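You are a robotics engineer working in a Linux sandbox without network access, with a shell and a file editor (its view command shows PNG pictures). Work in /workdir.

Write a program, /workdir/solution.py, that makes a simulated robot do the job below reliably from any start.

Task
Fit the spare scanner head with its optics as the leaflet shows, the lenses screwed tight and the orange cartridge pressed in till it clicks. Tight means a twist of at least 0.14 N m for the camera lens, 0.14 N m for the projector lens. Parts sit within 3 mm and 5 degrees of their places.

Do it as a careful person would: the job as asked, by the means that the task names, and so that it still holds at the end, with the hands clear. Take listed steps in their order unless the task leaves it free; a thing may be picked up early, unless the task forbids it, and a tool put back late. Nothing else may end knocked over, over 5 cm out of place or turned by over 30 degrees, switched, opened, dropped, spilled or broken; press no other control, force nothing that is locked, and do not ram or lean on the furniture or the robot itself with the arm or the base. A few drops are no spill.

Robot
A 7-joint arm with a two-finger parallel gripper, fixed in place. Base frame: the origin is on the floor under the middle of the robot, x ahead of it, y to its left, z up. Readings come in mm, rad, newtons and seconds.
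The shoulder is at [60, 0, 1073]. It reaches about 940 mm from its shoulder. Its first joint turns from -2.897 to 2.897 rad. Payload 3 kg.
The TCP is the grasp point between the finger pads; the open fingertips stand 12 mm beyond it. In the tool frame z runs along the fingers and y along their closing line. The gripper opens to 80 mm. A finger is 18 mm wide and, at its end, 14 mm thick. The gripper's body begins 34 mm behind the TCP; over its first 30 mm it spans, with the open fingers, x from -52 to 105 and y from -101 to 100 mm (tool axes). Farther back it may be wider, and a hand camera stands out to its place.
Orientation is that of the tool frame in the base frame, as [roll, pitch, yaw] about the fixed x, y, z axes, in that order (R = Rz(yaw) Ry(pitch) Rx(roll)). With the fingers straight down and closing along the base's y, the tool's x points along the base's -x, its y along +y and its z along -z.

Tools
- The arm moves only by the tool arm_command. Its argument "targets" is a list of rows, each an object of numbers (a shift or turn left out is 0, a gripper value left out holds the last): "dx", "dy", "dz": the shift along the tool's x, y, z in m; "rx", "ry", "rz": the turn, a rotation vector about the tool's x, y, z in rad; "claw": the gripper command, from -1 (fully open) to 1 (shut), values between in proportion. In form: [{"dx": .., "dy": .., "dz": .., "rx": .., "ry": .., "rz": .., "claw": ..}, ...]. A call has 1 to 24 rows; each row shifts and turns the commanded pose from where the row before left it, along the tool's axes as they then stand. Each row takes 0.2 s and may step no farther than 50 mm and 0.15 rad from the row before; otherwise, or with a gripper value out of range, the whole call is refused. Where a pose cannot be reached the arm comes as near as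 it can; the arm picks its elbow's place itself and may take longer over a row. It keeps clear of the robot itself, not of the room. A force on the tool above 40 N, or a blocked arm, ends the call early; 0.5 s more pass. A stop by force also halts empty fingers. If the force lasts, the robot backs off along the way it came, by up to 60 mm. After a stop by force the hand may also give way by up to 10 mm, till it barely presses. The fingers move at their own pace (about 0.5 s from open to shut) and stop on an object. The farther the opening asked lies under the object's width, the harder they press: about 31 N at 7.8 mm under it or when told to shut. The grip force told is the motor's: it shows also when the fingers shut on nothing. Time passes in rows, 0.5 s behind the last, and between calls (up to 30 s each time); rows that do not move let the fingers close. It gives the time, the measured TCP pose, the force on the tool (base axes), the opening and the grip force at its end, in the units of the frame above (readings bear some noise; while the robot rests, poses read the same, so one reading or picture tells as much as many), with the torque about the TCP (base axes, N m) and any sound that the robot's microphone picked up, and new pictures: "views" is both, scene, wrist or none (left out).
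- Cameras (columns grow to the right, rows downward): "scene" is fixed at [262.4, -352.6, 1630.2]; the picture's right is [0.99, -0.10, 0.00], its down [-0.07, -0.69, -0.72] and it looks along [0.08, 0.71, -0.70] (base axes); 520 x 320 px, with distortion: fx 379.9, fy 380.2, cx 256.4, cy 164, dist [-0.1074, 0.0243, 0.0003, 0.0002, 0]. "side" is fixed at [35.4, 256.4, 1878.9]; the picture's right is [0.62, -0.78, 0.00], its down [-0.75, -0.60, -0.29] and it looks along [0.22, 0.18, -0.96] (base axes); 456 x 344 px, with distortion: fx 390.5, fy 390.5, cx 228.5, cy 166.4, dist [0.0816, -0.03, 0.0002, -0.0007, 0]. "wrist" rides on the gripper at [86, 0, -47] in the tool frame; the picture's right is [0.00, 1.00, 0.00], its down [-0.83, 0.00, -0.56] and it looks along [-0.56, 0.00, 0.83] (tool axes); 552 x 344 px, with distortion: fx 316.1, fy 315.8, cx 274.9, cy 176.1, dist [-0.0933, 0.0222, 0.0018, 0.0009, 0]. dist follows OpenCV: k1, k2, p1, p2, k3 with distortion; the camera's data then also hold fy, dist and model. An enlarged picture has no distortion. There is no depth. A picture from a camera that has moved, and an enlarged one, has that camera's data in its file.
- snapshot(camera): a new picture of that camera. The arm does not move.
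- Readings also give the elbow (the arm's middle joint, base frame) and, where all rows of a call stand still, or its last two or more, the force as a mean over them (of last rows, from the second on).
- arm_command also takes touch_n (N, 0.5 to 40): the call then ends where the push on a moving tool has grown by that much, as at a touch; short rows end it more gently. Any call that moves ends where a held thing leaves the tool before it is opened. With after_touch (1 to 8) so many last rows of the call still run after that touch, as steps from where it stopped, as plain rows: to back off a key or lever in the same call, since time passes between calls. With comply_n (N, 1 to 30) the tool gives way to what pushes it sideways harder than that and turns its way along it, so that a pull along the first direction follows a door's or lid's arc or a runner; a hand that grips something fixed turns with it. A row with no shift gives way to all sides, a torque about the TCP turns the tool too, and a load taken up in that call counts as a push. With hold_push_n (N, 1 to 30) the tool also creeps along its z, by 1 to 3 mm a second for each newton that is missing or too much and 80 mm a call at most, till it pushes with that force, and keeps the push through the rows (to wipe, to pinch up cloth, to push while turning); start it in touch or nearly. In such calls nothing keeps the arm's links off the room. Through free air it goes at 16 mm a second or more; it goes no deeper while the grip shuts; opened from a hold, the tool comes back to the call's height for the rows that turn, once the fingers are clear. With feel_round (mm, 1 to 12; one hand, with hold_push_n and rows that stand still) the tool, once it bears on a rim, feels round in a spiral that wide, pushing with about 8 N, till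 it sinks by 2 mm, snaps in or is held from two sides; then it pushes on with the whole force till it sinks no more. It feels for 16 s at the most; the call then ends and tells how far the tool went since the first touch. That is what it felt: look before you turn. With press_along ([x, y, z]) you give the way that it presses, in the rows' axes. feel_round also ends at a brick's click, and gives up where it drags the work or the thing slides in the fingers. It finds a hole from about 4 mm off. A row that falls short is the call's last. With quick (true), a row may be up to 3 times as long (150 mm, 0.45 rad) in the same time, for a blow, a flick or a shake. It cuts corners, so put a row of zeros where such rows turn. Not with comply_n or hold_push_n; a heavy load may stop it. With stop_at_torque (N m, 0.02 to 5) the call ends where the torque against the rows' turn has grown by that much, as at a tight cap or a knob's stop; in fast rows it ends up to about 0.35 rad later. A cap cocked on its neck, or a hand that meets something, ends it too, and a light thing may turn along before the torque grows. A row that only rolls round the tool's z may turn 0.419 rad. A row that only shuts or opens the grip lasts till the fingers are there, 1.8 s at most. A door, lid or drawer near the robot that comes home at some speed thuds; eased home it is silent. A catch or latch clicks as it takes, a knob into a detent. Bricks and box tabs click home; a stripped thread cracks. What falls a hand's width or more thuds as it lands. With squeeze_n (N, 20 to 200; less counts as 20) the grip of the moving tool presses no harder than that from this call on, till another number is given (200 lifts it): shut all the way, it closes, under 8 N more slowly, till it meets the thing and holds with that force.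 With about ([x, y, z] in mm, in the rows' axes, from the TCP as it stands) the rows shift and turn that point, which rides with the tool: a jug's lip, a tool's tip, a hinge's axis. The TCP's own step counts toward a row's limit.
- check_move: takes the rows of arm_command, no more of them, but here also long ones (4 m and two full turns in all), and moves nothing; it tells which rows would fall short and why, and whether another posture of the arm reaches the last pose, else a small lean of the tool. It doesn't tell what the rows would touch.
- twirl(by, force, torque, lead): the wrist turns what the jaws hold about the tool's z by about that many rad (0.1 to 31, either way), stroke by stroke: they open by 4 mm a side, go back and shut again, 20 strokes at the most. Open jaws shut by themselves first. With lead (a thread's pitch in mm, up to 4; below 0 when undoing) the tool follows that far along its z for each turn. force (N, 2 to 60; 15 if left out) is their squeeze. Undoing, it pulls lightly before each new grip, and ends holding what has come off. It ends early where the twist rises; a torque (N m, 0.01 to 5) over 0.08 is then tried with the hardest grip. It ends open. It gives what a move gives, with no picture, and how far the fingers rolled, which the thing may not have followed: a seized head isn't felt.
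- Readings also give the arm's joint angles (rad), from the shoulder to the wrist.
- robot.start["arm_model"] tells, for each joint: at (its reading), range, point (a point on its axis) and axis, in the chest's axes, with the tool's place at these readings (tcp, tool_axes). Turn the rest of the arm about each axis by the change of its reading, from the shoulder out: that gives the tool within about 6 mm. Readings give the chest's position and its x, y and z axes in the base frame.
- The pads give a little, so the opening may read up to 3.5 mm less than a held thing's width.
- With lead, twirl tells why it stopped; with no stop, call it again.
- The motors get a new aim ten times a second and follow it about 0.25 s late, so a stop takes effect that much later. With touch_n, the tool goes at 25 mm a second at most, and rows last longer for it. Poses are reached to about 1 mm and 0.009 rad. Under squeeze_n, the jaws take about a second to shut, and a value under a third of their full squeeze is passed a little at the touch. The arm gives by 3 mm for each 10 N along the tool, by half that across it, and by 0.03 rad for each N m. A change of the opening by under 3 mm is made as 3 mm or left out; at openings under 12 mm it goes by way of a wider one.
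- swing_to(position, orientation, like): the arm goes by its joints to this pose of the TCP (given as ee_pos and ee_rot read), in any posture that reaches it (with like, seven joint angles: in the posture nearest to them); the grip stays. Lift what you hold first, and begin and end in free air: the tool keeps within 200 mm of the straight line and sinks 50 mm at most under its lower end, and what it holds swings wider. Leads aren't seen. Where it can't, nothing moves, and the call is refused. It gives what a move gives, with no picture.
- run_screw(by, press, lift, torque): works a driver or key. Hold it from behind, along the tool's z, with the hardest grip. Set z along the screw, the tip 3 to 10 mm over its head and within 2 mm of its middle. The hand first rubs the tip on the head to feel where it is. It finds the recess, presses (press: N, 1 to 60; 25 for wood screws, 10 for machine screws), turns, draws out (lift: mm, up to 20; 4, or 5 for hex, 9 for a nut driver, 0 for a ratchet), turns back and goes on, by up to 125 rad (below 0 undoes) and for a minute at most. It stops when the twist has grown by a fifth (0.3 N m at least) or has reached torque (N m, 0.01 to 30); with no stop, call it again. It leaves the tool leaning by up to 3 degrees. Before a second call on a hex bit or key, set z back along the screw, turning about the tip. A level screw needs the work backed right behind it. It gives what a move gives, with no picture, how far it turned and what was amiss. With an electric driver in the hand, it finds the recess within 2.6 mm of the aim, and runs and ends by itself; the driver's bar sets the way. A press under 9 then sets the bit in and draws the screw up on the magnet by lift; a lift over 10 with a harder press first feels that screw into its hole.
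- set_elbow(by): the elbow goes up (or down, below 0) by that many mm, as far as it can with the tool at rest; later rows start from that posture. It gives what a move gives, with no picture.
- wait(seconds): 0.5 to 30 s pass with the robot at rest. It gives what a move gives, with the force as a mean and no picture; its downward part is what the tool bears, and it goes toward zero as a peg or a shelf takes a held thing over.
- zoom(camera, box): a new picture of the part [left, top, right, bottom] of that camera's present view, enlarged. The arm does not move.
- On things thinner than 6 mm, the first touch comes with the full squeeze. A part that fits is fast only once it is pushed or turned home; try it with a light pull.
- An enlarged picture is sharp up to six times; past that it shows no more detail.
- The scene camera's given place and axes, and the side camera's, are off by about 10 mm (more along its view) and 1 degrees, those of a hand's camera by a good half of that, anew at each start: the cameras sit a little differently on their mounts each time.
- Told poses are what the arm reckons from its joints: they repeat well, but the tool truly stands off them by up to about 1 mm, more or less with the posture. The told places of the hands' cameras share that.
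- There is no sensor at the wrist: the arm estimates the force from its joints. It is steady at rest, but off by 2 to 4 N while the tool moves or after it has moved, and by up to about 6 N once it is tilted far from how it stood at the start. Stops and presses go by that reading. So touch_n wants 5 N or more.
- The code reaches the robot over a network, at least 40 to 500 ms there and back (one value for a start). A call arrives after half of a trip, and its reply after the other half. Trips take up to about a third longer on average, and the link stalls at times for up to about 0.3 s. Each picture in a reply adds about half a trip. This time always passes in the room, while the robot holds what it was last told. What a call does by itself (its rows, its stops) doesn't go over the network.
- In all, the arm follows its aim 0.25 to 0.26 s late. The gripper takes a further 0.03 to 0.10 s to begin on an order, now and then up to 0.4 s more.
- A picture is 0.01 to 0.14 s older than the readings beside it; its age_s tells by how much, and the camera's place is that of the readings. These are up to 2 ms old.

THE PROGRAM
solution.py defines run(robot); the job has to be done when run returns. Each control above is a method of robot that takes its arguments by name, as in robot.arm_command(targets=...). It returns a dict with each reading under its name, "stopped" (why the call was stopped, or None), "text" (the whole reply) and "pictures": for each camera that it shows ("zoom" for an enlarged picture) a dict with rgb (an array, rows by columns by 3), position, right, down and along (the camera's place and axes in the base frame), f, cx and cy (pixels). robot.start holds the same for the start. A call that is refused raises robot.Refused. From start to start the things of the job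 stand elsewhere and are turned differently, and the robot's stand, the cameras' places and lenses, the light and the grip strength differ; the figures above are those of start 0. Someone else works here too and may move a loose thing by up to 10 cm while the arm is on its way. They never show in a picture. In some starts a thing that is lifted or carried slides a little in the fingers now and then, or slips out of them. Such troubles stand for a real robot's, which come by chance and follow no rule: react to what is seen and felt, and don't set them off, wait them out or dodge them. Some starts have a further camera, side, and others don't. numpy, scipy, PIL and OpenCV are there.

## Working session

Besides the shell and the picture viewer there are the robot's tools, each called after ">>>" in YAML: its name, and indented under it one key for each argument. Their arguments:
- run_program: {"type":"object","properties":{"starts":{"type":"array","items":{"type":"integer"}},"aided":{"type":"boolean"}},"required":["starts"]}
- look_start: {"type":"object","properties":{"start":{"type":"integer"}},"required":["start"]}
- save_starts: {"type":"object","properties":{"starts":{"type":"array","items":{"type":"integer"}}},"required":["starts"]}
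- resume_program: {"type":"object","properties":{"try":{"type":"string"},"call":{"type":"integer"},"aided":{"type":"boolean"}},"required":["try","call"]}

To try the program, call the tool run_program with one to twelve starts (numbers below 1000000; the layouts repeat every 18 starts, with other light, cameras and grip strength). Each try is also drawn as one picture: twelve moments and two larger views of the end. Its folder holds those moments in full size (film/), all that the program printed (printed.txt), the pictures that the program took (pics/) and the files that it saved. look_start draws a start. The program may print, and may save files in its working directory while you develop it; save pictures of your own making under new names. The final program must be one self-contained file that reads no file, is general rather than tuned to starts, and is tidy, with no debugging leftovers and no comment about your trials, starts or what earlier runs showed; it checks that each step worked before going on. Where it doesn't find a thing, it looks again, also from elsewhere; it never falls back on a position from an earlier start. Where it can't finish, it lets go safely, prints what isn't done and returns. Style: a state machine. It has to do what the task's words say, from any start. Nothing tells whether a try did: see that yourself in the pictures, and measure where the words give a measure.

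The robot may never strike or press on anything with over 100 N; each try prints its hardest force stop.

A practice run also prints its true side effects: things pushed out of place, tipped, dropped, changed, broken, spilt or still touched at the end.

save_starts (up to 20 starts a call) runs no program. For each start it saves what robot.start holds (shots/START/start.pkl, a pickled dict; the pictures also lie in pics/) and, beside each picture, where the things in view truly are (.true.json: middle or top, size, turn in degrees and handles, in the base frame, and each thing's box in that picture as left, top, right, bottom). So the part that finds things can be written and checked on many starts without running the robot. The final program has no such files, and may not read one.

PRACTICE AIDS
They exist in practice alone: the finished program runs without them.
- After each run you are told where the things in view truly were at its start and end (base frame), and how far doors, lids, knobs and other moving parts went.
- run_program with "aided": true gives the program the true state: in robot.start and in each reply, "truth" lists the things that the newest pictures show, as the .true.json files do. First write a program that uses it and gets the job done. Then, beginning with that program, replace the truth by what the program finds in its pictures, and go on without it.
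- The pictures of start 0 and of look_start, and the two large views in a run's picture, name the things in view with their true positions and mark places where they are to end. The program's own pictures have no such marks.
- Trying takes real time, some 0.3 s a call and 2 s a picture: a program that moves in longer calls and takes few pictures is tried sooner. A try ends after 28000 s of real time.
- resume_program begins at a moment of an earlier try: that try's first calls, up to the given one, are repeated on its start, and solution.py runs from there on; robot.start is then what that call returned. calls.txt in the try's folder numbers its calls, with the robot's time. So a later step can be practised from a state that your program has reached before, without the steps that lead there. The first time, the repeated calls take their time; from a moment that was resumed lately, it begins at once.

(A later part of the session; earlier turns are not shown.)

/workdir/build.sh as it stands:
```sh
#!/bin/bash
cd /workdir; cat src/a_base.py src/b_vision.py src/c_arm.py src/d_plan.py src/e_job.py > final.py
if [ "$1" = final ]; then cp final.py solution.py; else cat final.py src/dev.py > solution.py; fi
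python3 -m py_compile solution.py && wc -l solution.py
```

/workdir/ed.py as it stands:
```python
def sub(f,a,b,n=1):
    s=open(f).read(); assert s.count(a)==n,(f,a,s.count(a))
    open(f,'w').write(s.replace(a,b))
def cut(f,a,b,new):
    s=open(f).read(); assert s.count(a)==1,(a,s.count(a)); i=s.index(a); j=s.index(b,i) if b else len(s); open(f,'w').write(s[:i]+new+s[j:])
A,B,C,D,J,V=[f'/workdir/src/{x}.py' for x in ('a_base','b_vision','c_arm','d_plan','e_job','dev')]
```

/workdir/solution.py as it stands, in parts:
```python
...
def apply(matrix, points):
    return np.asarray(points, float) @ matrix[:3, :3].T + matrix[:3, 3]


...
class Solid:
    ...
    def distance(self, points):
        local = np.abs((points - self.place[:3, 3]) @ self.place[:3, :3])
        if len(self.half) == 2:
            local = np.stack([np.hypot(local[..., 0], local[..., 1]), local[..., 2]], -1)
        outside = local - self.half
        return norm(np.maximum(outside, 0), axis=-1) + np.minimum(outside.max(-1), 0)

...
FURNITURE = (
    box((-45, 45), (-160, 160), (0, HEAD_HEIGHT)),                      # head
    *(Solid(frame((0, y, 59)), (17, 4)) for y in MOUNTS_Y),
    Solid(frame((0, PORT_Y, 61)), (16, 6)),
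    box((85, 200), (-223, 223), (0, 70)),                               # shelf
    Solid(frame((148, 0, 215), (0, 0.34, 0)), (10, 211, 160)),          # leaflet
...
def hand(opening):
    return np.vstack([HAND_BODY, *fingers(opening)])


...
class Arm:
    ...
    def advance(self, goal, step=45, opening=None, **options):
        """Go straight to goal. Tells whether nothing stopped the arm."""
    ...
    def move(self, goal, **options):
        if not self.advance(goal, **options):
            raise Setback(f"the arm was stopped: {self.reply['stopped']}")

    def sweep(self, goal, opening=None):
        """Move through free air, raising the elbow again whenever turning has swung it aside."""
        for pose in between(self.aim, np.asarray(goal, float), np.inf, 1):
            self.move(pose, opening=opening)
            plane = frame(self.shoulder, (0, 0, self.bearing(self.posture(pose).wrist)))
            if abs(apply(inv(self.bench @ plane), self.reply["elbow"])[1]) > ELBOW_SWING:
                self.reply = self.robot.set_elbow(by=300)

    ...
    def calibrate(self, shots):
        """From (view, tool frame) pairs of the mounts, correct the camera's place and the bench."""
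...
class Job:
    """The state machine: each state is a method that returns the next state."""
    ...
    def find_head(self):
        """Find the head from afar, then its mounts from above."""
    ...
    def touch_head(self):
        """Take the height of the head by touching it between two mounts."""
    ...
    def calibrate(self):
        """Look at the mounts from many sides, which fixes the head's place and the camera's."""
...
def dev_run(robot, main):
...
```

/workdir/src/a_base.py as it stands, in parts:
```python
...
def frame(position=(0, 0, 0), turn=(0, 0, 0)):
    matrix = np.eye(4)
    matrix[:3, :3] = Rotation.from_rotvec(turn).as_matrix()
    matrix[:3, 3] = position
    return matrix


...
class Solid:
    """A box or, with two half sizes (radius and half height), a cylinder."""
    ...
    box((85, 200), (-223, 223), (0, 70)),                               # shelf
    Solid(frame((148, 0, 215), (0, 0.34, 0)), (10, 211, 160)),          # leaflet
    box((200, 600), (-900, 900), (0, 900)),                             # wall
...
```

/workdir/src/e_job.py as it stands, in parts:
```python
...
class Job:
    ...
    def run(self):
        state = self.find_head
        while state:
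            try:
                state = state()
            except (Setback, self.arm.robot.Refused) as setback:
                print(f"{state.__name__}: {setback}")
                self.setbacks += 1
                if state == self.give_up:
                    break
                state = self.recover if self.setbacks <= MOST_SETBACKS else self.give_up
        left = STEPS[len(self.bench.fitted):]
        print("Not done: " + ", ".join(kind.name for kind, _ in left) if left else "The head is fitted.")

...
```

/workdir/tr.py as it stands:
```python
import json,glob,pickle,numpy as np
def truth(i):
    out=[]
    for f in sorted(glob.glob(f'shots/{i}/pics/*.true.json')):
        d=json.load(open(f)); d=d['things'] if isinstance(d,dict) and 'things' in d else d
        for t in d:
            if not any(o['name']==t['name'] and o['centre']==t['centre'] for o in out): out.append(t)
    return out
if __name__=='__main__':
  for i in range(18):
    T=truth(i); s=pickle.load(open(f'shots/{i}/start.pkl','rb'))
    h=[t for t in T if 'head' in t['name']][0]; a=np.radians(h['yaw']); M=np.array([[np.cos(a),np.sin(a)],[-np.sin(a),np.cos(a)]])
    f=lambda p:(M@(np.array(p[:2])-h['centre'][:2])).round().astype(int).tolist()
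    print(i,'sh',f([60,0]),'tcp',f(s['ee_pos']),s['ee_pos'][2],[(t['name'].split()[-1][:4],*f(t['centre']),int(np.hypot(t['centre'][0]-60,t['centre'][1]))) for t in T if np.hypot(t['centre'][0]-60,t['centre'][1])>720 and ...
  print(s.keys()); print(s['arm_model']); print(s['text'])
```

View /workdir/runs/026_start0/film.png

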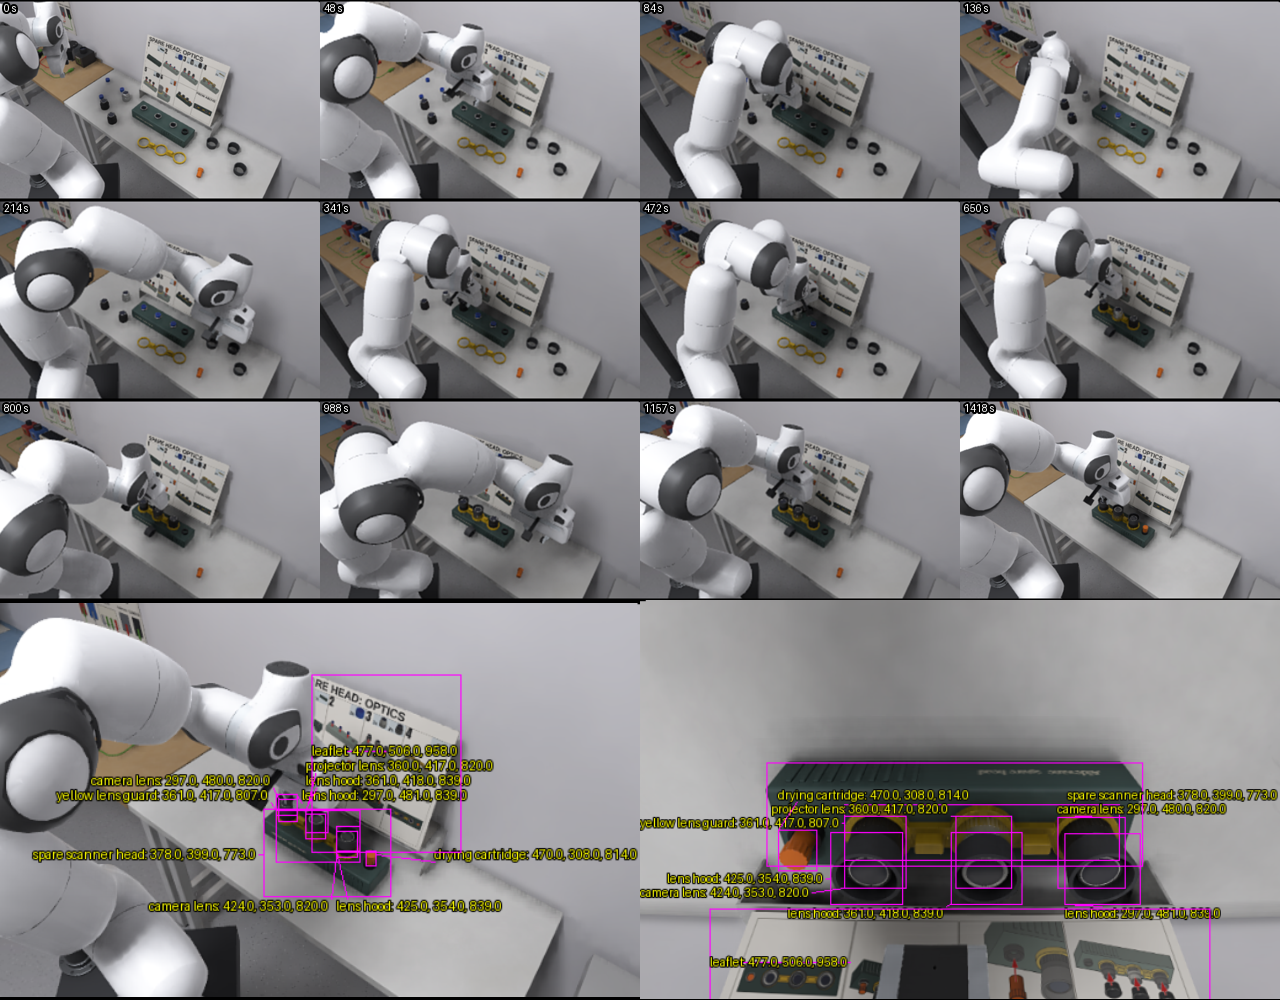

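```bash
cd /workdir && python3 - <<'E'
import cv2,numpy as np
ims=[]
for f,(x,y) in (('01_48s',(255,120)),('04_214s',(375,190)),('09_988s',(370,190)),('10_1157s',(255,130)),('11_1418s',(255,150)),('00_0s',(100,80))):
    im=cv2.imread(f'runs/026_start0/film/{f}.png'); 
    ims.append(cv2.resize(im[y-70:y+70,x-70:x+70],None,fx=3,fy=3,interpolation=cv2.INTER_CUBIC))
print(im.shape)
cv2.imwrite('v/a.png',np.vstack([np.hstack(ims[:3]),np.hstack(ims[3:])]))
E
```

```text
(400, 640, 3)
```

View /workdir/v/a.png

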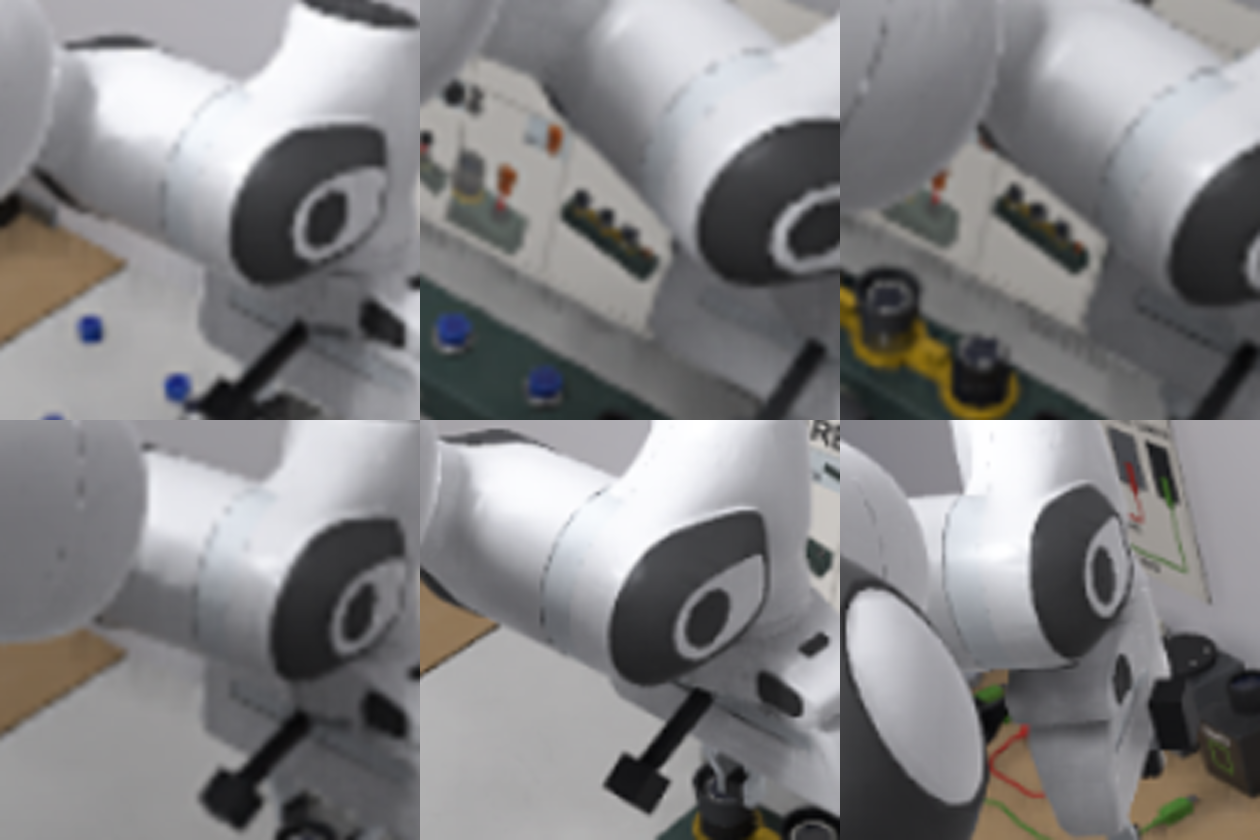

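```bash
cd /workdir && cat > src/x5.py <<'E'

def run(robot):
    def main(proxy):
        j = proxy.job = Job(proxy); arm = j.arm
        j.find_head(); j.touch_head(); j.calibrate()
        def leaf():
            r = proxy.snapshot(camera='scene')
            return [apply(inv(arm.bench), t['centre']) for t in r['truth'] if t['name'] == 'leaflet'][0]
        case = int(round(robot.start['ee_pos'][0]))
        for y, z in ((-300, 147), (-260, 147), (-205, 147), (-100, 147)):
            arm.sweep((20, y, z, 0, 0, 0), 52)
            c0 = leaf()
            for x in range(50, 125, 5):
                p = np.array([x, y, z, 0, 0, 0.])
                ok = arm.advance(p, step=5); c = leaf()
                d = FURNITURE[-2].distance(apply(arm.tool, hand(52))).min()
                if norm(c - c0) > 1.4 or not ok or d < -8:
                    print(y, z, 'x', x, 'moved', c - c0, 'model', round(d, 1), ok, arm.force); break
            arm.move((20, y, z, 0, 0, 0))
    dev_run(robot, main)
E
cat src/{a_base,b_vision,c_arm,d_plan,e_job,dev,x5}.py > solution.py
```

```text
(no output)
```

>>> run_program:
  starts: [0]
  aided: true

```text
start 0: the program ran to its end; ended at 86 s after 98 calls; force stops 0; side effects: none; picture: runs/027_start0/film.png
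truly, at the start (base frame, mm): blue filter middle [98.0, 796.0, 749.0], turned 40.0 degrees; lens hood middle [672.0, 114.0, 754.0], turned 137.0 degrees; blue filter middle [185.0, 694.0, 749.0], turned -174.0 degrees; lens hood middle [681.0, 220.0, 754.0], turned 163.0 degrees; blue filter middle [69.0, 646.0, 749.0], turned -105.0 degrees; lens hood middle [592.0, 261.0, 754.0], turned -145.0 degrees; yellow lens guard middle [356.0, 259.0, 752.0], turned -34.0 degrees; camera lens middle [134.0, 463.0, 765.0], turned 73.0 degrees; projector lens middle [208.0, 619.0, 765.0], turned -10.0 degrees; camera lens middle [93.0, 568.0, 765.0], turned -152.0 degrees; drying cartridge middle [500.0, 122.0, 751.0], turned -119.0 degrees
truly, at the end (base frame, mm): blue filter middle [98.0, 796.0, 749.0], turned 40.0 degrees; lens hood middle [672.0, 114.0, 754.0], turned 137.0 degrees; blue filter middle [185.0, 694.0, 749.0], turned -174.0 degrees; lens hood middle [681.0, 220.0, 754.0], turned 163.0 degrees; blue filter middle [69.0, 646.0, 749.0], turned -105.0 degrees; lens hood middle [592.0, 261.0, 754.0], turned -145.0 degrees; yellow lens guard middle [356.0, 259.0, 752.0], turned -34.0 degrees; camera lens middle [134.0, 463.0, 765.0], turned 73.0 degrees; projector lens middle [208.0, 619.0, 765.0], turned -10.0 degrees; camera lens middle [93.0, 568.0, 765.0], turned -152.0 degrees; drying cartridge middle [500.0, 122.0, 751.0], turned -119.0 degrees; leaflet middle [480.0, 502.0, 958.0], turned -45.0 degrees; spare scanner head middle [378.0, 400.0, 773.0], turned -45.0 degrees
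-300 147 x 100 moved [3.54 0.7  1.  ] model 7.7 True [-3.68 -1.13  3.1 ]
-260 147 x 100 moved [ 2.83 -0.    1.  ] model 6.8 True [-2.83 -0.84  3.3 ]
-205 147 x 70 moved [ 5.66 -0.01  2.  ] model 6.8 True [-3.54 -0.42  3.8 ]
-100 147 x 65 moved [ 1.41 -0.    0.  ] model 10.7 True [-1.42 -1.41  2.  ]
real 99 cpu 2 12:08:55
```

```bash
cd /workdir && cat plan_test.py; nproc; python3 - <<'E'
from ed import *
sub(A,"Solid(frame((148, 0, 215), (0, 0.34, 0)), (10, 211, 160)),          # leaflet","Solid(frame((143, 0, 215), (0, 0.34, 0)), (15, 213, 160)),          # leaflet")
E
time (for k in $(seq 0 17); do echo $k; done | xargs -P 4 -I{} sh -c 'python3 plan_test.py {} > /tmp/pt_{}.txt 2>&1'); for k in $(seq 0 17); do cat /tmp/pt_$k.txt; done | cut -c1-250
```

```text
from off import *
from tr import truth
HEAD={0:(378,400),2:(520,470),6:(590,470),8:(520,470),9:(484,470),10:(555,435)}
class FakeRobot:
    Refused=KeyError
    def __init__(s,st): s.start=st
    def check_move(s,targets): return {'text':'ok'}
NAME={'blue filter':FILTER,'lens hood':HOOD,'yellow lens guard':GUARD,'camera lens':CAMERA,'projector lens':PROJECTOR,'drying cartridge':CARTRIDGE}
for i in map(int,sys.argv[1:]):
    st=pickle.load(open(f'shots/{i}/start.pkl','rb')); T=truth(i); h=[t for t in T if 'head' in t['name']]
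    m,a=(h[0]['centre'][:2],np.radians(h[0]['yaw']+90)) if h else (HEAD[i],np.pi/4)
    arm=Arm(FakeRobot(st)); arm.shift_bench(frame((*m,740),(0,0,a))); b=Bench(arm)
    for t in T:
        if t['name'] in NAME:
            k=NAME[t['name']]; c=apply(inv(arm.bench),t['centre']); y=np.radians(t['yaw'])-a
            b.loose.append(lying(k,c[0],c[1],yaw=y+np.pi) if k is CARTRIDGE else standing(k,c[0],c[1],yaw=y-np.pi/2))
    out=[]; t0=time.time(); arm.aim=np.array(PARK_POSE,float)
    for kind,y in STEPS:
        part=sorted([p for p in b.loose if p.kind is kind],key=lambda p:norm(p.middle-arm.shoulder))[0]
        for _ in range(3):
            g=None
            for g in b.grasps(part):
                w=b.way_to(backed(g.pose,HOVER),g.opening)
                if w is not None: break
            if g is None or w is None: out.append(f'{kind.name[:4]}{part.middle[:2].round()} NONE'); break
            room=b.clearance([g.pose],g.opening,but=part)
            if g.purpose!='fit' or room<6 or abs(g.pose[3])>1.8: out.append(f'{kind.name[:4]}{part.middle[:2].round()} {g.purpose} {g.pose[3:]} w{g.width:.0f}+{g.spare:.0f} room {room:.0f} {"" if arm.reaches(g.pose) else "HARD"}')
            b.loose.remove(part); arm.aim=g.pose+40*UP
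            if g.purpose=='fit': break
            held=part.seen_from(inv(tool_frame(g.square)))
            for pose,part in b.rests(held,g,[],[]):
                if b.way_to(pose+30*UP,g.width,held) is not None: break
            else: out.append('NO REST'); break
            out[-1]+=f' -> {pose[:2]} {pose[3]:.1f}'; b.loose.append(part); arm.aim=pose+50*UP
        b.fitted.append(standing(kind,0,y,kind.seat)); arm.aim=np.array([0,y,200,0,0,0.])
    print(i,round(time.time()-t0),'s',*[o for o in out if ("guar" not in o or "shift" not in o) or "HARD" in o],sep='\n   ' )
2
0
   36
   s
   filt[ 82. 478.] shift [ 0.  -0.2  0. ] w25+16 room 17  -> [  0. 400.] 0.0
   hood[  53. -250.] fit [0.16 0.   0.  ] w53+16 room 5 
   cart[-110. -283.] shift [0.28 0.   0.  ] w24+16 room 9  -> [ -90. -280.] -1.3
   cart[ -94. -267.] turn [ 1.86 -0.38  0.  ] w24+16 room 10  -> [ -90. -280.] -0.6
1
   45
   s
   filt[ 29. 211.] shift [2.  0.4 0. ] w25+16 room 6  -> [  0. 280.] 1.3
   hood[ 127. -276.] shift [-2.4  0.7  0. ] w53+16 room 7  -> [ -30. -280.] -1.0
   cart[-138. -151.] shift [-0.79  0.    0.  ] w24+16 room 9  -> [-150. -160.] -1.9
   cart[-155. -173.] turn [ 1.22 -0.38  0.  ] w24+16 room 10  -> [-150. -200.] -1.0
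2
   35
   s
   filt[104. 320.] shift [2.56 0.4  0.  ] w25+16 room 16  -> [  0. 280.] 3.5
   hood[  28. -201.] shift [ 1.04 -0.38  0.  ] w53+16 room 5  -> [   0. -240.] 0.6
   cart[  32. -375.] turn [ 1.06 -0.38  0.  ] w24+16 room 10  -> [-150. -280.] 0.0
3
   42
   s
   filt[128. 272.] shift [2.4 0.7 0. ] w25+16 room 9  -> [  0. 320.] 1.0
   cart[  97. -285.] shift [0.69 0.   0.15] w38+16 room 5  -> [   0. -360.] 1.0
   cart[   0. -360.] turn [-0.61 -0.38  0.  ] w24+16 room 10  -> [ -60. -320.] -0.6
4
   38
   s
   cart[ -75. -214.] shift [-0.26 -0.3   0.  ] w24+16 room 9  -> [   0. -400.] -1.6
   cart[  -0. -414.] turn [ 1.54 -0.38  0.  ] w24+16 room 9  -> [ -60. -400.] -0.3
5
   34
   s
   hood[ 115. -265.] shift [ 1.28 -0.38  0.12] w6+16 room 7  -> [   0. -280.] 0.6
   cart[-146. -207.] turn [ 2.18 -0.38  0.  ] w24+16 room 9  -> [-150. -200.] -1.0
6
   42
   s
   proj[ 91. 304.] shift [-0.32 -0.38  0.  ] w38+16 room 14  -> [  0. 320.] -0.3
   hood[ 124. -264.] shift [ 1.36 -0.38  0.53] w6+16 room 2  -> [ -30. -280.] 0.3
   cart[  30. -262.] turn [ 0.68 -0.38  0.  ] w24+16 room 10  -> [-150. -200.] -1.3
7
   49
   s
   filt[ 82. 264.] shift [-0.64 -0.2   0.  ] w25+16 room 6  -> [  0. 360.] -0.6
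   cart[-172.   22.] shift [-0.  0.  0.] w38+16 room 9  -> [-150. -200.] 2.9
   cart[-150. -200.] turn [ 1.31 -0.38  0.  ] w24+16 room 9  -> [-150. -240.] 0.0
8
   35
   s
   hood[  99. -379.] shift [ 0.   -0.38  0.  ] w53+16 room 29  -> [   0. -360.] 0.0
   cart[-167. -325.] shift [-0.31  0.    0.  ] w24+16 room 9  -> [-120. -320.] -0.3
   cart[-107. -324.] turn [-0.32 -0.38  0.  ] w24+16 room 10  -> [-150. -280.] 0.0
9
   32
   s
   cart[-177. -257.] turn [ 1.26 -0.38  0.  ] w24+16 room 10  -> [-150. -280.] 0.0
10
   36
   s
   filt[ 30. 224.] shift [-1.04 -0.2   0.  ] w25+16 room 5  -> [-60. 360.] -1.0
   hood[ 110. -282.] shift [-2.64  0.4   0.  ] w53+16 room 4  -> [   0. -280.] -2.6
   cart[-103. -334.] turn [-1.26 -0.38  0.  ] w24+16 room 10  -> [-150. -200.] -1.0
11
   39
   s
   filt[ 13. 448.] shift [ 0.  -0.2  0. ] w25+16 room 17  -> [  0. 400.] 0.0
   came[134. 262.] shift [2.32 1.   0.  ] w38+8 room 5  -> [-90. 200.] 1.0
   hood[ 117. -301.] shift [ 0.8  -0.38  0.  ] w53+16 room 5  -> [   0. -240.] 0.6
   cart[  27. -339.] turn [-1.34 -0.38  0.  ] w24+16 room 10  -> [ -90. -280.] -0.6
12
   32
   s
   hood[  54. -249.] fit [0.16 0.   0.  ] w53+16 room 5 
   cart[-180.   16.] turn [ 1.92 -0.38  0.  ] w24+16 room 10  -> [-150.  240.] 1.0
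13
   33
   s
   filt[ 27. 216.] shift [-1.12 -0.2   0.  ] w25+16 room 8  -> [  0. 240.] -1.0
   guar[-124.  -57.] fit [1.85 0.   0.  ] w12+16 room 6 
   hood[ 126. -287.] shift [-2.4  0.7  0. ] w53+16 room 11  -> [ -60. -280.] -1.0
   cart[-149. -230.] turn [ 1.88 -0.38  0.  ] w24+16 room 9  -> [-150. -240.] -0.3
14
   44
   s
   filt[ 60. 245.] shift [1.52 0.4  0.  ] w25+16 room 6  -> [  0. 280.] 1.3
   filt[148. 380.] NONE
   hood[  86. -317.] shift [ 0.24 -0.38  0.  ] w53+16 room 13  -> [   0. -320.] 0.3
   cart[-84. -36.] shift [-0.52 -0.3  -0.15] w38+16 room 9  -> [-150. -120.] 2.6
   cart[-150. -120.] turn [ 0.99 -0.38  0.  ] w24+16 room 10  -> [-150. -200.] -1.0
15
   37
   s
   proj[139. 311.] shift [-0.48 -0.38  0.  ] w38+16 room 6  -> [  0. 360.] 0.3
   cart[ 115. -307.] shift [ 0.37 -0.4  -0.25] w38+16 room 11  -> [   0. -320.] 0.0
   cart[   8. -318.] turn [-1.57 -0.38  0.  ] w24+16 room 10  -> [ -90. -280.] -1.3
16
   35
   s
   hood[ 129. -390.] shift [ 0.56 -0.2   0.  ] w53+16 room 7  -> [   0. -400.] 0.6
   cart[ 103. -245.] shift [-1.55  0.92 -0.25] w38+16 room 5  -> [ -60. -400.] 0.6
   cart[ -66. -406.] turn [-0.93 -0.38  0.  ] w24+16 room 10  -> [-120. -320.] -1.0
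17
   33
   s
   filt[154. 297.] NONE
   guar[-143.  -13.] fit [1.54 0.   0.  ] w12+16 room 6 
   hood[ 119. -371.] shift [-0.64 -0.2   0.  ] w53+16 room 8  -> [   0. -360.] -0.6
   cart[ -89. -253.] shift [0.24 0.   0.  ] w24+16 room 9  -> [ -90. -280.] 1.0
   cart[ -82. -269.] turn [ 0.96 -0.38  0.  ] w24+16 room 10  -> [-120. -280.] 0.0
real	2m56.622s
user	5m49.883s
sys	0m0.695s
```

```bash
cd /workdir && python3 - <<'E'
from ed import *
sub(J,"except (Setback, self.arm.robot.Refused) as setback:","except (Setback, self.arm.robot.Refused, ValueError, cv2.error) as setback:")
E
./build.sh
```

```text
1543 solution.py
```

>>> run_program:
  starts: [114,119,122,124,125,123,111,121,118,109,113,110]

```text
start 114: the program ran to its end; ended at 694 s after 509 calls; force stops 0; side effects: none; picture: runs/028_start114/film.png
truly, at the start (base frame, mm): blue filter middle [378.0, 577.0, 749.0], turned -114.0 degrees; lens hood middle [864.0, 371.0, 754.0], turned -24.0 degrees; blue filter middle [277.0, 605.0, 749.0], turned -143.0 degrees; lens hood middle [648.0, 210.0, 754.0], turned -1.0 degrees; blue filter middle [185.0, 653.0, 749.0], turned 177.0 degrees; lens hood middle [802.0, 191.0, 754.0], turned 61.0 degrees; yellow lens guard middle [521.0, 384.0, 752.0], turned 128.0 degrees; camera lens middle [171.0, 731.0, 765.0], turned 60.0 degrees; projector lens middle [439.0, 749.0, 765.0], turned -54.0 degrees; camera lens middle [273.0, 697.0, 765.0], turned 5.0 degrees; drying cartridge middle [797.0, 306.0, 751.0], turned 84.0 degrees; spare scanner head middle [590.0, 470.0, 773.0], turned -45.0 degrees; leaflet middle [690.0, 570.0, 958.0], turned -45.0 degrees
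truly, at the end (base frame, mm): blue filter middle [573.0, 488.0, 804.0], turned -114.0 degrees; lens hood middle [636.0, 424.0, 839.0], turned -79.0 degrees; blue filter middle [510.0, 552.0, 804.0], turned -143.0 degrees; lens hood middle [509.0, 552.0, 839.0], turned -1.0 degrees; blue filter middle [637.0, 425.0, 804.0], turned 177.0 degrees; lens hood middle [573.0, 488.0, 839.0], turned 61.0 degrees; yellow lens guard middle [574.0, 488.0, 807.0], turned 135.0 degrees; camera lens middle [636.0, 424.0, 820.0], turned 129.0 degrees; projector lens middle [573.0, 488.0, 820.0], turned 14.0 degrees; camera lens middle [509.0, 552.0, 820.0], turned 74.0 degrees; drying cartridge middle [682.0, 378.0, 814.0], turned 31.0 degrees; leaflet middle [690.0, 570.0, 958.0], turned -45.0 degrees; spare scanner head middle [590.0, 470.0, 773.0], turned -45.0 degrees
The head is fitted.
real 946 cpu 47 12:16:19

start 119: the program ran to its end; ended at 699 s after 499 calls; force stops 0; side effects: none; picture: runs/028_start119/film.png
truly, at the start (base frame, mm): blue filter middle [256.0, 612.0, 749.0], turned -159.0 degrees; lens hood middle [627.0, 331.0, 754.0], turned 125.0 degrees; blue filter middle [142.0, 796.0, 749.0], turned 133.0 degrees; lens hood middle [744.0, 340.0, 754.0], turned 77.0 degrees; blue filter middle [203.0, 671.0, 749.0], turned -95.0 degrees; lens hood middle [669.0, 191.0, 754.0], turned -159.0 degrees; yellow lens guard middle [406.0, 327.0, 752.0], turned 132.0 degrees; camera lens middle [358.0, 750.0, 765.0], turned 90.0 degrees; projector lens middle [148.0, 586.0, 765.0], turned -137.0 degrees; camera lens middle [292.0, 463.0, 765.0], turned 6.0 degrees; drying cartridge middle [708.0, 249.0, 751.0], turned -32.0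 degrees; spare scanner head middle [449.0, 470.0, 773.0], turned -45.0 degrees
truly, at the end (base frame, mm): blue filter middle [367.0, 551.0, 804.0], turned -127.0 degrees; lens hood middle [432.0, 488.0, 839.0], turned 65.0 degrees; blue filter middle [495.0, 424.0, 804.0], turned 133.0 degrees; lens hood middle [494.0, 424.0, 839.0], turned 17.0 degrees; blue filter middle [431.0, 487.0, 804.0], turned -96.0 degrees; lens hood middle [367.0, 552.0, 839.0], turned -159.0 degrees; yellow lens guard middle [432.0, 488.0, 807.0], turned 135.0 degrees; camera lens middle [495.0, 424.0, 820.0], turned 84.0 degrees; projector lens middle [431.0, 488.0, 820.0], turned -68.0 degrees; camera lens middle [367.0, 551.0, 820.0], turned 75.0 degrees; drying cartridge middle [541.0, 378.0, 814.0], turned 55.0 degrees; leaflet middle [548.0, 570.0, 958.0], turned -45.0 degrees; spare scanner head middle [449.0, 470.0, 773.0], turned -45.0 degrees
The head is fitted.
real 942 cpu 44 12:15:47

start 122: the program ran to its end; ended at 1014 s after 578 calls; force stops 0; side effects: none; picture: runs/028_start122/film.png
truly, at the start (base frame, mm): blue filter middle [424.0, 651.0, 749.0], turned 164.0 degrees; lens hood middle [594.0, 211.0, 754.0], turned -100.0 degrees; blue filter middle [391.0, 808.0, 749.0], turned -130.0 degrees; lens hood middle [840.0, 271.0, 754.0], turned -40.0 degrees; blue filter middle [312.0, 701.0, 749.0], turned -41.0 degrees; lens hood middle [649.0, 138.0, 754.0], turned 178.0 degrees; yellow lens guard middle [435.0, 333.0, 752.0], turned -44.0 degrees; camera lens middle [298.0, 567.0, 765.0], turned 98.0 degrees; projector lens middle [265.0, 761.0, 765.0], turned -29.0 degrees; camera lens middle [170.0, 629.0, 765.0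], turned 17.0 degrees; drying cartridge middle [521.0, 350.0, 751.0], turned -75.0 degrees
truly, at the end (base frame, mm): blue filter middle [538.0, 453.0, 804.0], turned 150.0 degrees; lens hood middle [473.0, 517.0, 839.0], turned -99.0 degrees; blue filter middle [601.0, 389.0, 804.0], turned 142.0 degrees; lens hood middle [601.0, 389.0, 839.0], turned -35.0 degrees; blue filter middle [474.0, 516.0, 804.0], turned -68.0 degrees; lens hood middle [538.0, 453.0, 839.0], turned 178.0 degrees; yellow lens guard middle [538.0, 453.0, 807.0], turned -45.0 degrees; camera lens middle [601.0, 389.0, 820.0], turned 170.0 degrees; projector lens middle [537.0, 452.0, 820.0], turned 39.0 degrees; camera lens middle [474.0, 516.0, 820.0], turned 86.0 degrees; drying cartridge middle [647.0, 343.0, 814.0], turned 121.0 degrees; leaflet middle [654.0, 534.0, 958.0], turned -45.0 degrees; spare scanner head middle [555.0, 435.0, 773.0], turned -45.0 degrees
set_down: the arm was stopped: stopped in row 2: the held thing left the tool; the commanded pose is now the measured one
The head is fitted.
real 1307 cpu 121 12:15:43

start 124: the program ran to its end; ended at 914 s after 570 calls; force stops 0; side effects: none; picture: runs/028_start124/film.png
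truly, at the start (base frame, mm): blue filter middle [229.0, -294.0, 749.0], turned 135.0 degrees; lens hood middle [208.0, -599.0, 754.0], turned -129.0 degrees; blue filter middle [407.0, -213.0, 749.0], turned -102.0 degrees; lens hood middle [140.0, -473.0, 754.0], turned -169.0 degrees; blue filter middle [494.0, -185.0, 749.0], turned 26.0 degrees; lens hood middle [179.0, -781.0, 754.0], turned -4.0 degrees; yellow lens guard middle [285.0, -336.0, 752.0], turned -140.0 degrees; camera lens middle [544.0, -233.0, 765.0], turned -121.0 degrees; projector lens middle [678.0, -248.0, 765.0], turned 120.0 degrees; camera lens middle [674.0, -96.0, 765.0], turned 125.0 degrees; drying cartridge middle [263.0, -660.0, 751.0], turned 129.0 degrees
truly, at the end (base frame, mm): blue filter middle [445.0, -332.0, 804.0], turned 135.0 degrees; lens hood middle [382.0, -396.0, 839.0], turned 177.0 degrees; blue filter middle [381.0, -396.0, 804.0], turned -103.0 degrees; lens hood middle [445.0, -333.0, 839.0], turned -169.0 degrees; blue filter middle [318.0, -460.0, 804.0], turned 32.0 degrees; lens hood middle [318.0, -460.0, 839.0], turned 1.0 degrees; yellow lens guard middle [382.0, -397.0, 807.0], turned -135.0 degrees; camera lens middle [445.0, -332.0, 820.0], turned -53.0 degrees; projector lens middle [382.0, -396.0, 820.0], turned -171.0 degrees; camera lens middle [318.0, -460.0, 820.0], turned -167.0 degrees; drying cartridge middle [272.0, -506.0, 814.0], turned -176.0 degrees; leaflet middle [464.0, -513.0, 958.0], turned -135.0 degrees; spare scanner head middle [364.0, -414.0, 773.0], turned -135.0 degrees
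set_down: the arm was stopped: stopped in row 4: the held thing left the tool; the commanded pose is now the measured one
The head is fitted.
real 1137 cpu 50 12:15:37

start 125: the program ran to its end; ended at 1044 s after 593 calls; force stops 0; side effects: none; picture: runs/028_start125/film.png
truly, at the start (base frame, mm): blue filter middle [462.0, 291.0, 749.0], turned 17.0 degrees; lens hood middle [630.0, -185.0, 754.0], turned 46.0 degrees; blue filter middle [754.0, 362.0, 749.0], turned -88.0 degrees; lens hood middle [719.0, -306.0, 754.0], turned 34.0 degrees; blue filter middle [579.0, 325.0, 749.0], turned -56.0 degrees; lens hood middle [496.0, -294.0, 754.0], turned 139.0 degrees; yellow lens guard middle [457.0, 52.0, 752.0], turned -92.0 degrees; camera lens middle [711.0, 461.0, 765.0], turned 118.0 degrees; projector lens middle [556.0, 437.0, 765.0], turned -144.0 degrees; camera lens middle [466.0, 517.0, 765.0], turned 60.0 degrees; drying cartridge middle [511.0, -188.0, 751.0], turned 14.0 degrees; leaflet middle [741.0, 65.0, 958.0], turned -90.0 degrees; spare scanner head middle [600.0, 65.0, 773.0], turned -90.0 degrees
truly, at the end (base frame, mm): blue filter middle [599.0, 180.0, 804.0], turned 17.0 degrees; lens hood middle [600.0, 89.0, 839.0], turned -13.0 degrees; blue filter middle [599.0, 0.0, 804.0], turned -166.0 degrees; lens hood middle [599.0, 0.0, 839.0], turned 33.0 degrees; blue filter middle [599.0, 90.0, 804.0], turned 169.0 degrees; lens hood middle [600.0, 179.0, 839.0], turned 139.0 degrees; yellow lens guard middle [600.0, 89.0, 807.0], turned -90.0 degrees; camera lens middle [600.0, 0.0, 820.0], turned -169.0 degrees; projector lens middle [600.0, 90.0, 820.0], turned -76.0 degrees; camera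 lens middle [599.0, 180.0, 820.0], turned 129.0 degrees; drying cartridge middle [600.0, -65.0, 814.0], turned 79.0 degrees; leaflet middle [741.0, 65.0, 958.0], turned -90.0 degrees; spare scanner head middle [600.0, 65.0, 773.0], turned -90.0 degrees
bring: the arm was stopped: stopped in row 2: the held thing left the tool; the commanded pose is now the measured one
take: the camera lens did not come along
The head is fitted.
real 1312 cpu 93 12:16:18

start 123: the program ran to its end; ended at 787 s after 533 calls; force stops 0; side effects: none; picture: runs/028_start123/film.png
truly, at the start (base frame, mm): blue filter middle [551.0, 211.0, 749.0], turned -45.0 degrees; lens hood middle [486.0, -446.0, 754.0], turned 125.0 degrees; blue filter middle [471.0, 131.0, 749.0], turned 146.0 degrees; lens hood middle [599.0, -384.0, 754.0], turned 30.0 degrees; blue filter middle [483.0, 214.0, 749.0], turned -91.0 degrees; lens hood middle [450.0, -331.0, 754.0], turned -152.0 degrees; yellow lens guard middle [426.0, -151.0, 752.0], turned -94.0 degrees; camera lens middle [552.0, 91.0, 765.0], turned 139.0 degrees; projector lens middle [689.0, 176.0, 765.0], turned -35.0 degrees; camera lens middle [448.0, 33.0, 765.0], turned -28.0 degrees; drying cartridge middle [665.0, -442.0, 751.0], turned -83.0 degrees; leaflet middle [690.0, -135.0, 958.0], turned -90.0 degrees; spare scanner head middle [550.0, -135.0, 773.0], turned -90.0 degrees
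truly, at the end (base frame, mm): blue filter middle [550.0, -201.0, 804.0], turned -26.0 degrees; lens hood middle [550.0, -110.0, 839.0], turned 125.0 degrees; blue filter middle [550.0, -20.0, 804.0], turned 132.0 degrees; lens hood middle [550.0, -200.0, 839.0], turned -53.0 degrees; blue filter middle [550.0, -111.0, 804.0], turned -91.0 degrees; lens hood middle [550.0, -20.0, 839.0], turned -153.0 degrees; yellow lens guard middle [550.0, -110.0, 807.0], turned -90.0 degrees; camera lens middle [550.0, -200.0, 820.0], turned -179.0 degrees; projector lens middle [550.0, -110.0, 820.0], turned 80.0 degrees; camera lens middle [550.0, -20.0, 820.0], turned 41.0 degrees; drying cartridge middle [550.0, -265.0, 814.0], turned 18.0 degrees; leaflet middle [690.0, -135.0, 958.0], turned -90.0 degrees; spare scanner head middle [550.0, -135.0, 773.0], turned -90.0 degrees
take: the fingers did not close on the cartridge
set_down: row 1 steps farther than a row can; nothing moved
The head is fitted.
real 1039 cpu 49 12:14:57

start 111: the program ran to its end; ended at 1125 s after 589 calls; force stops 0; side effects: none; picture: runs/028_start111/film.png
truly, at the start (base frame, mm): blue filter middle [678.0, 237.0, 749.0], turned -121.0 degrees; lens hood middle [471.0, -375.0, 754.0], turned -115.0 degrees; blue filter middle [516.0, 402.0, 749.0], turned 135.0 degrees; lens hood middle [445.0, -248.0, 754.0], turned 39.0 degrees; blue filter middle [553.0, 297.0, 749.0], turned 169.0 degrees; lens hood middle [567.0, -300.0, 754.0], turned 94.0 degrees; yellow lens guard middle [426.0, -21.0, 752.0], turned -81.0 degrees; camera lens middle [389.0, 325.0, 765.0], turned -132.0 degrees; projector lens middle [460.0, 196.0, 765.0], turned -118.0 degrees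; camera lens middle [444.0, 420.0, 765.0], turned 132.0 degrees; drying cartridge middle [647.0, -320.0, 751.0], turned -65.0 degrees; leaflet middle [691.0, -35.0, 958.0], turned -90.0 degrees; spare scanner head middle [550.0, -35.0, 773.0], turned -90.0 degrees
truly, at the end (base frame, mm): blue filter middle [550.0, -100.0, 804.0], turned 168.0 degrees; lens hood middle [550.0, -10.0, 839.0], turned -115.0 degrees; blue filter middle [550.0, -10.0, 804.0], turned 135.0 degrees; lens hood middle [550.0, 80.0, 839.0], turned 39.0 degrees; blue filter middle [550.0, 80.0, 804.0], turned 170.0 degrees; lens hood middle [550.0, -100.0, 839.0], turned 62.0 degrees; yellow lens guard middle [550.0, -11.0, 807.0], turned -90.0 degrees; camera lens middle [550.0, 80.0, 820.0], turned -64.0 degrees; projector lens middle [550.0, -10.0, 820.0], turned -45.0 degrees; camera lens middle [550.0, -100.0, 820.0], turned -115.0 degrees; drying cartridge middle [550.0, -165.0, 814.0], turned 1.0 degrees; leaflet middle [691.0, -35.0, 958.0], turned -90.0 degrees; spare scanner head middle [550.0, -35.0, 773.0], turned -90.0 degrees
screw: the fingers did not close on the camera lens
probe: the camera lens is not in its seat
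The head is fitted.
real 1438 cpu 128 12:15:04

start 121: the program ran to its end; ended at 711 s after 511 calls; force stops 0; side effects: none; picture: runs/028_start121/film.png
truly, at the start (base frame, mm): blue filter middle [349.0, 511.0, 749.0], turned 134.0 degrees; lens hood middle [812.0, 286.0, 754.0], turned -83.0 degrees; blue filter middle [386.0, 572.0, 749.0], turned 106.0 degrees; lens hood middle [726.0, 206.0, 754.0], turned -127.0 degrees; blue filter middle [364.0, 643.0, 749.0], turned 44.0 degrees; lens hood middle [735.0, 103.0, 754.0], turned 141.0 degrees; yellow lens guard middle [472.0, 272.0, 752.0], turned 151.0 degrees; camera lens middle [306.0, 407.0, 765.0], turned 4.0 degrees; projector lens middle [264.0, 531.0, 765.0], turned 17.0 degrees; camera lens middle [145.0, 662.0, 765.0], turned -28.0 degrees; drying cartridge middle [577.0, 132.0, 751.0], turned 153.0 degrees; leaflet middle [619.0, 499.0, 958.0], turned -45.0 degrees; spare scanner head middle [520.0, 400.0, 773.0], turned -45.0 degrees
truly, at the end (base frame, mm): blue filter middle [438.0, 481.0, 804.0], turned -180.0 degrees; lens hood middle [565.0, 353.0, 839.0], turned -1.0 degrees; blue filter middle [502.0, 417.0, 804.0], turned 167.0 degrees; lens hood middle [503.0, 417.0, 839.0], turned -128.0 degrees; blue filter middle [566.0, 354.0, 804.0], turned 62.0 degrees; lens hood middle [439.0, 480.0, 839.0], turned 141.0 degrees; yellow lens guard middle [503.0, 417.0, 807.0], turned 135.0 degrees; camera lens middle [438.0, 480.0, 820.0], turned 74.0 degrees; projector lens middle [502.0, 417.0, 820.0], turned 86.0 degrees; camera lens middle [566.0, 353.0, 820.0], turned 41.0 degrees; drying cartridge middle [612.0, 307.0, 814.0], turned 89.0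 degrees; leaflet middle [619.0, 499.0, 958.0], turned -45.0 degrees; spare scanner head middle [519.0, 399.0, 773.0], turned -45.0 degrees
The head is fitted.
real 968 cpu 42 12:15:04

start 118: the program ran to its end; ended at 723 s after 493 calls; force stops 0; side effects: none; picture: runs/028_start118/film.png
truly, at the start (base frame, mm): blue filter middle [418.0, 615.0, 749.0], turned -74.0 degrees; lens hood middle [832.0, 313.0, 754.0], turned 124.0 degrees; blue filter middle [390.0, 486.0, 749.0], turned 44.0 degrees; lens hood middle [751.0, 262.0, 754.0], turned -20.0 degrees; blue filter middle [284.0, 719.0, 749.0], turned -160.0 degrees; lens hood middle [635.0, 197.0, 754.0], turned -173.0 degrees; yellow lens guard middle [456.0, 330.0, 752.0], turned -45.0 degrees; camera lens middle [329.0, 449.0, 765.0], turned 60.0 degrees; projector lens middle [372.0, 664.0, 765.0], turned 3.0 degrees; camera lens middle [313.0, 596.0, 765.0], turned 3.0 degrees; drying cartridge middle [718.0, 126.0, 751.0], turned -27.0 degrees; spare scanner head middle [555.0, 435.0, 773.0], turned -45.0 degrees; leaflet middle [654.0, 534.0, 958.0], turned -45.0 degrees
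truly, at the end (base frame, mm): blue filter middle [538.0, 453.0, 804.0], turned -33.0 degrees; lens hood middle [601.0, 389.0, 839.0], turned 129.0 degrees; blue filter middle [474.0, 516.0, 804.0], turned 45.0 degrees; lens hood middle [537.0, 453.0, 839.0], turned -57.0 degrees; blue filter middle [601.0, 389.0, 804.0], turned -146.0 degrees; lens hood middle [474.0, 516.0, 839.0], turned -173.0 degrees; yellow lens guard middle [538.0, 453.0, 807.0], turned -45.0 degrees; camera lens middle [474.0, 516.0, 820.0], turned 129.0 degrees; projector lens middle [537.0, 452.0, 820.0], turned 72.0 degrees; camera lens middle [601.0, 389.0, 820.0], turned 72.0 degrees; drying cartridge middle [647.0, 343.0, 814.0], turned 37.0 degrees; leaflet middle [654.0, 534.0, 958.0], turned -45.0 degrees; spare scanner head middle [555.0, 435.0, 773.0], turned -45.0 degrees
The head is fitted.
real 954 cpu 40 12:14:59

start 109: the program ran to its end; ended at 781 s after 535 calls; force stops 0; side effects: none; picture: runs/028_start109/film.png
truly, at the start (base frame, mm): blue filter middle [629.0, 176.0, 749.0], turned 34.0 degrees; lens hood middle [727.0, -311.0, 754.0], turned 127.0 degrees; blue filter middle [708.0, 389.0, 749.0], turned -46.0 degrees; lens hood middle [541.0, -243.0, 754.0], turned 92.0 degrees; blue filter middle [578.0, 290.0, 749.0], turned -18.0 degrees; lens hood middle [579.0, -353.0, 754.0], turned 24.0 degrees; yellow lens guard middle [479.0, 17.0, 752.0], turned 90.0 degrees; camera lens middle [534.0, 228.0, 765.0], turned 80.0 degrees; projector lens middle [424.0, 220.0, 765.0], turned -84.0 degrees; camera lens middle [703.0, 279.0, 765.0], turned 122.0 degrees; drying cartridge middle [462.0, -186.0, 751.0], turned 135.0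 degrees; spare scanner head middle [600.0, -35.0, 773.0], turned -90.0 degrees; leaflet middle [741.0, -35.0, 958.0], turned -90.0 degrees
truly, at the end (base frame, mm): blue filter middle [600.0, -10.0, 804.0], turned -7.0 degrees; lens hood middle [600.0, -101.0, 839.0], turned -151.0 degrees; blue filter middle [600.0, -100.0, 804.0], turned -69.0 degrees; lens hood middle [600.0, 79.0, 839.0], turned 73.0 degrees; blue filter middle [600.0, 80.0, 804.0], turned -18.0 degrees; lens hood middle [600.0, -10.0, 839.0], turned 24.0 degrees; yellow lens guard middle [601.0, -10.0, 807.0], turned 90.0 degrees; camera lens middle [600.0, 80.0, 820.0], turned 149.0 degrees; projector lens middle [600.0, -10.0, 820.0], turned -15.0 degrees; camera lens middle [600.0, -100.0, 820.0], turned -138.0 degrees; drying cartridge middle [600.0, -165.0, 814.0], turned -7.0 degrees; leaflet middle [741.0, -35.0, 958.0], turned -90.0 degrees; spare scanner head middle [600.0, -35.0, 773.0], turned -90.0 degrees
The head is fitted.
real 1033 cpu 47 12:16:25

start 113: the program ran to its end; ended at 1158 s after 681 calls; force stops 0; side effects: none; picture: runs/028_start113/film.png
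truly, at the start (base frame, mm): blue filter middle [290.0, 479.0, 749.0], turned 37.0 degrees; lens hood middle [756.0, 136.0, 754.0], turned 110.0 degrees; blue filter middle [367.0, 655.0, 749.0], turned -80.0 degrees; lens hood middle [737.0, 284.0, 754.0], turned 8.0 degrees; blue filter middle [348.0, 426.0, 749.0], turned 22.0 degrees; lens hood middle [824.0, 329.0, 754.0], turned -10.0 degrees; yellow lens guard middle [483.0, 337.0, 752.0], turned -40.0 degrees; camera lens middle [158.0, 686.0, 765.0], turned 37.0 degrees; projector lens middle [403.0, 591.0, 765.0], turned -124.0 degrees; camera lens middle [274.0, 599.0, 765.0], turned -44.0 degrees; drying cartridge middle [598.0, 185.0, 751.0], turned 170.0 degrees
truly, at the end (base frame, mm): blue filter middle [537.0, 452.0, 804.0], turned 37.0 degrees; lens hood middle [474.0, 516.0, 839.0], turned 112.0 degrees; blue filter middle [601.0, 389.0, 804.0], turned 13.0 degrees; lens hood middle [538.0, 452.0, 839.0], turned -51.0 degrees; blue filter middle [473.0, 516.0, 804.0], turned 58.0 degrees; lens hood middle [602.0, 388.0, 839.0], turned -10.0 degrees; yellow lens guard middle [537.0, 453.0, 807.0], turned -45.0 degrees; camera lens middle [601.0, 389.0, 820.0], turned 106.0 degrees; projector lens middle [537.0, 452.0, 820.0], turned -132.0 degrees; camera lens middle [474.0, 516.0, 820.0], turned 26.0 degrees; drying cartridge middle [647.0, 343.0, 814.0], turned -166.0 degrees; leaflet middle [654.0, 534.0, 958.0], turned -45.0 degrees; spare scanner head middle [555.0, 435.0, 773.0], turned -45.0 degrees
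bring: the arm was stopped: stopped in row 4: the held thing left the tool; the commanded pose is now the measured one
take: the projector lens did not come along
set_down: the arm was stopped: stopped in row 7: the held thing left the tool; the commanded pose is now the measured one
The head is fitted.
real 1530 cpu 214 12:15:38

start 110: the program ran to its end; ended at 753 s after 514 calls; force stops 0; side effects: none; picture: runs/028_start110/film.png
truly, at the start (base frame, mm): blue filter middle [378.0, 682.0, 749.0], turned -11.0 degrees; lens hood middle [682.0, 348.0, 754.0], turned -41.0 degrees; blue filter middle [202.0, 659.0, 749.0], turned -112.0 degrees; lens hood middle [597.0, 301.0, 754.0], turned 20.0 degrees; blue filter middle [367.0, 770.0, 749.0], turned -110.0 degrees; lens hood middle [640.0, 208.0, 754.0], turned -61.0 degrees; yellow lens guard middle [440.0, 397.0, 752.0], turned -46.0 degrees; camera lens middle [284.0, 505.0, 765.0], turned 122.0 degrees; projector lens middle [112.0, 707.0, 765.0], turned 141.0 degrees; camera lens middle [265.0, 730.0, 765.0], turned -2.0 degrees; drying cartridge middle [808.0, 227.0, 751.0], turned 106.0 degrees
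truly, at the end (base frame, mm): blue filter middle [467.0, 523.0, 804.0], turned -71.0 degrees; lens hood middle [530.0, 460.0, 839.0], turned -87.0 degrees; blue filter middle [403.0, 586.0, 804.0], turned -101.0 degrees; lens hood middle [403.0, 587.0, 839.0], turned 12.0 degrees; blue filter middle [530.0, 460.0, 804.0], turned -51.0 degrees; lens hood middle [467.0, 524.0, 839.0], turned -61.0 degrees; yellow lens guard middle [467.0, 524.0, 807.0], turned -45.0 degrees; camera lens middle [403.0, 587.0, 820.0], turned -168.0 degrees; projector lens middle [467.0, 523.0, 820.0], turned -150.0 degrees; camera lens middle [530.0, 460.0, 820.0], turned 67.0 degrees; drying cartridge middle [576.0, 414.0, 814.0], turned 86.0 degrees; leaflet middle [584.0, 605.0, 958.0], turned -45.0 degrees; spare scanner head middle [484.0, 506.0, 773.0], turned -45.0 degrees
The head is fitted.
real 988 cpu 48 12:16:19
```

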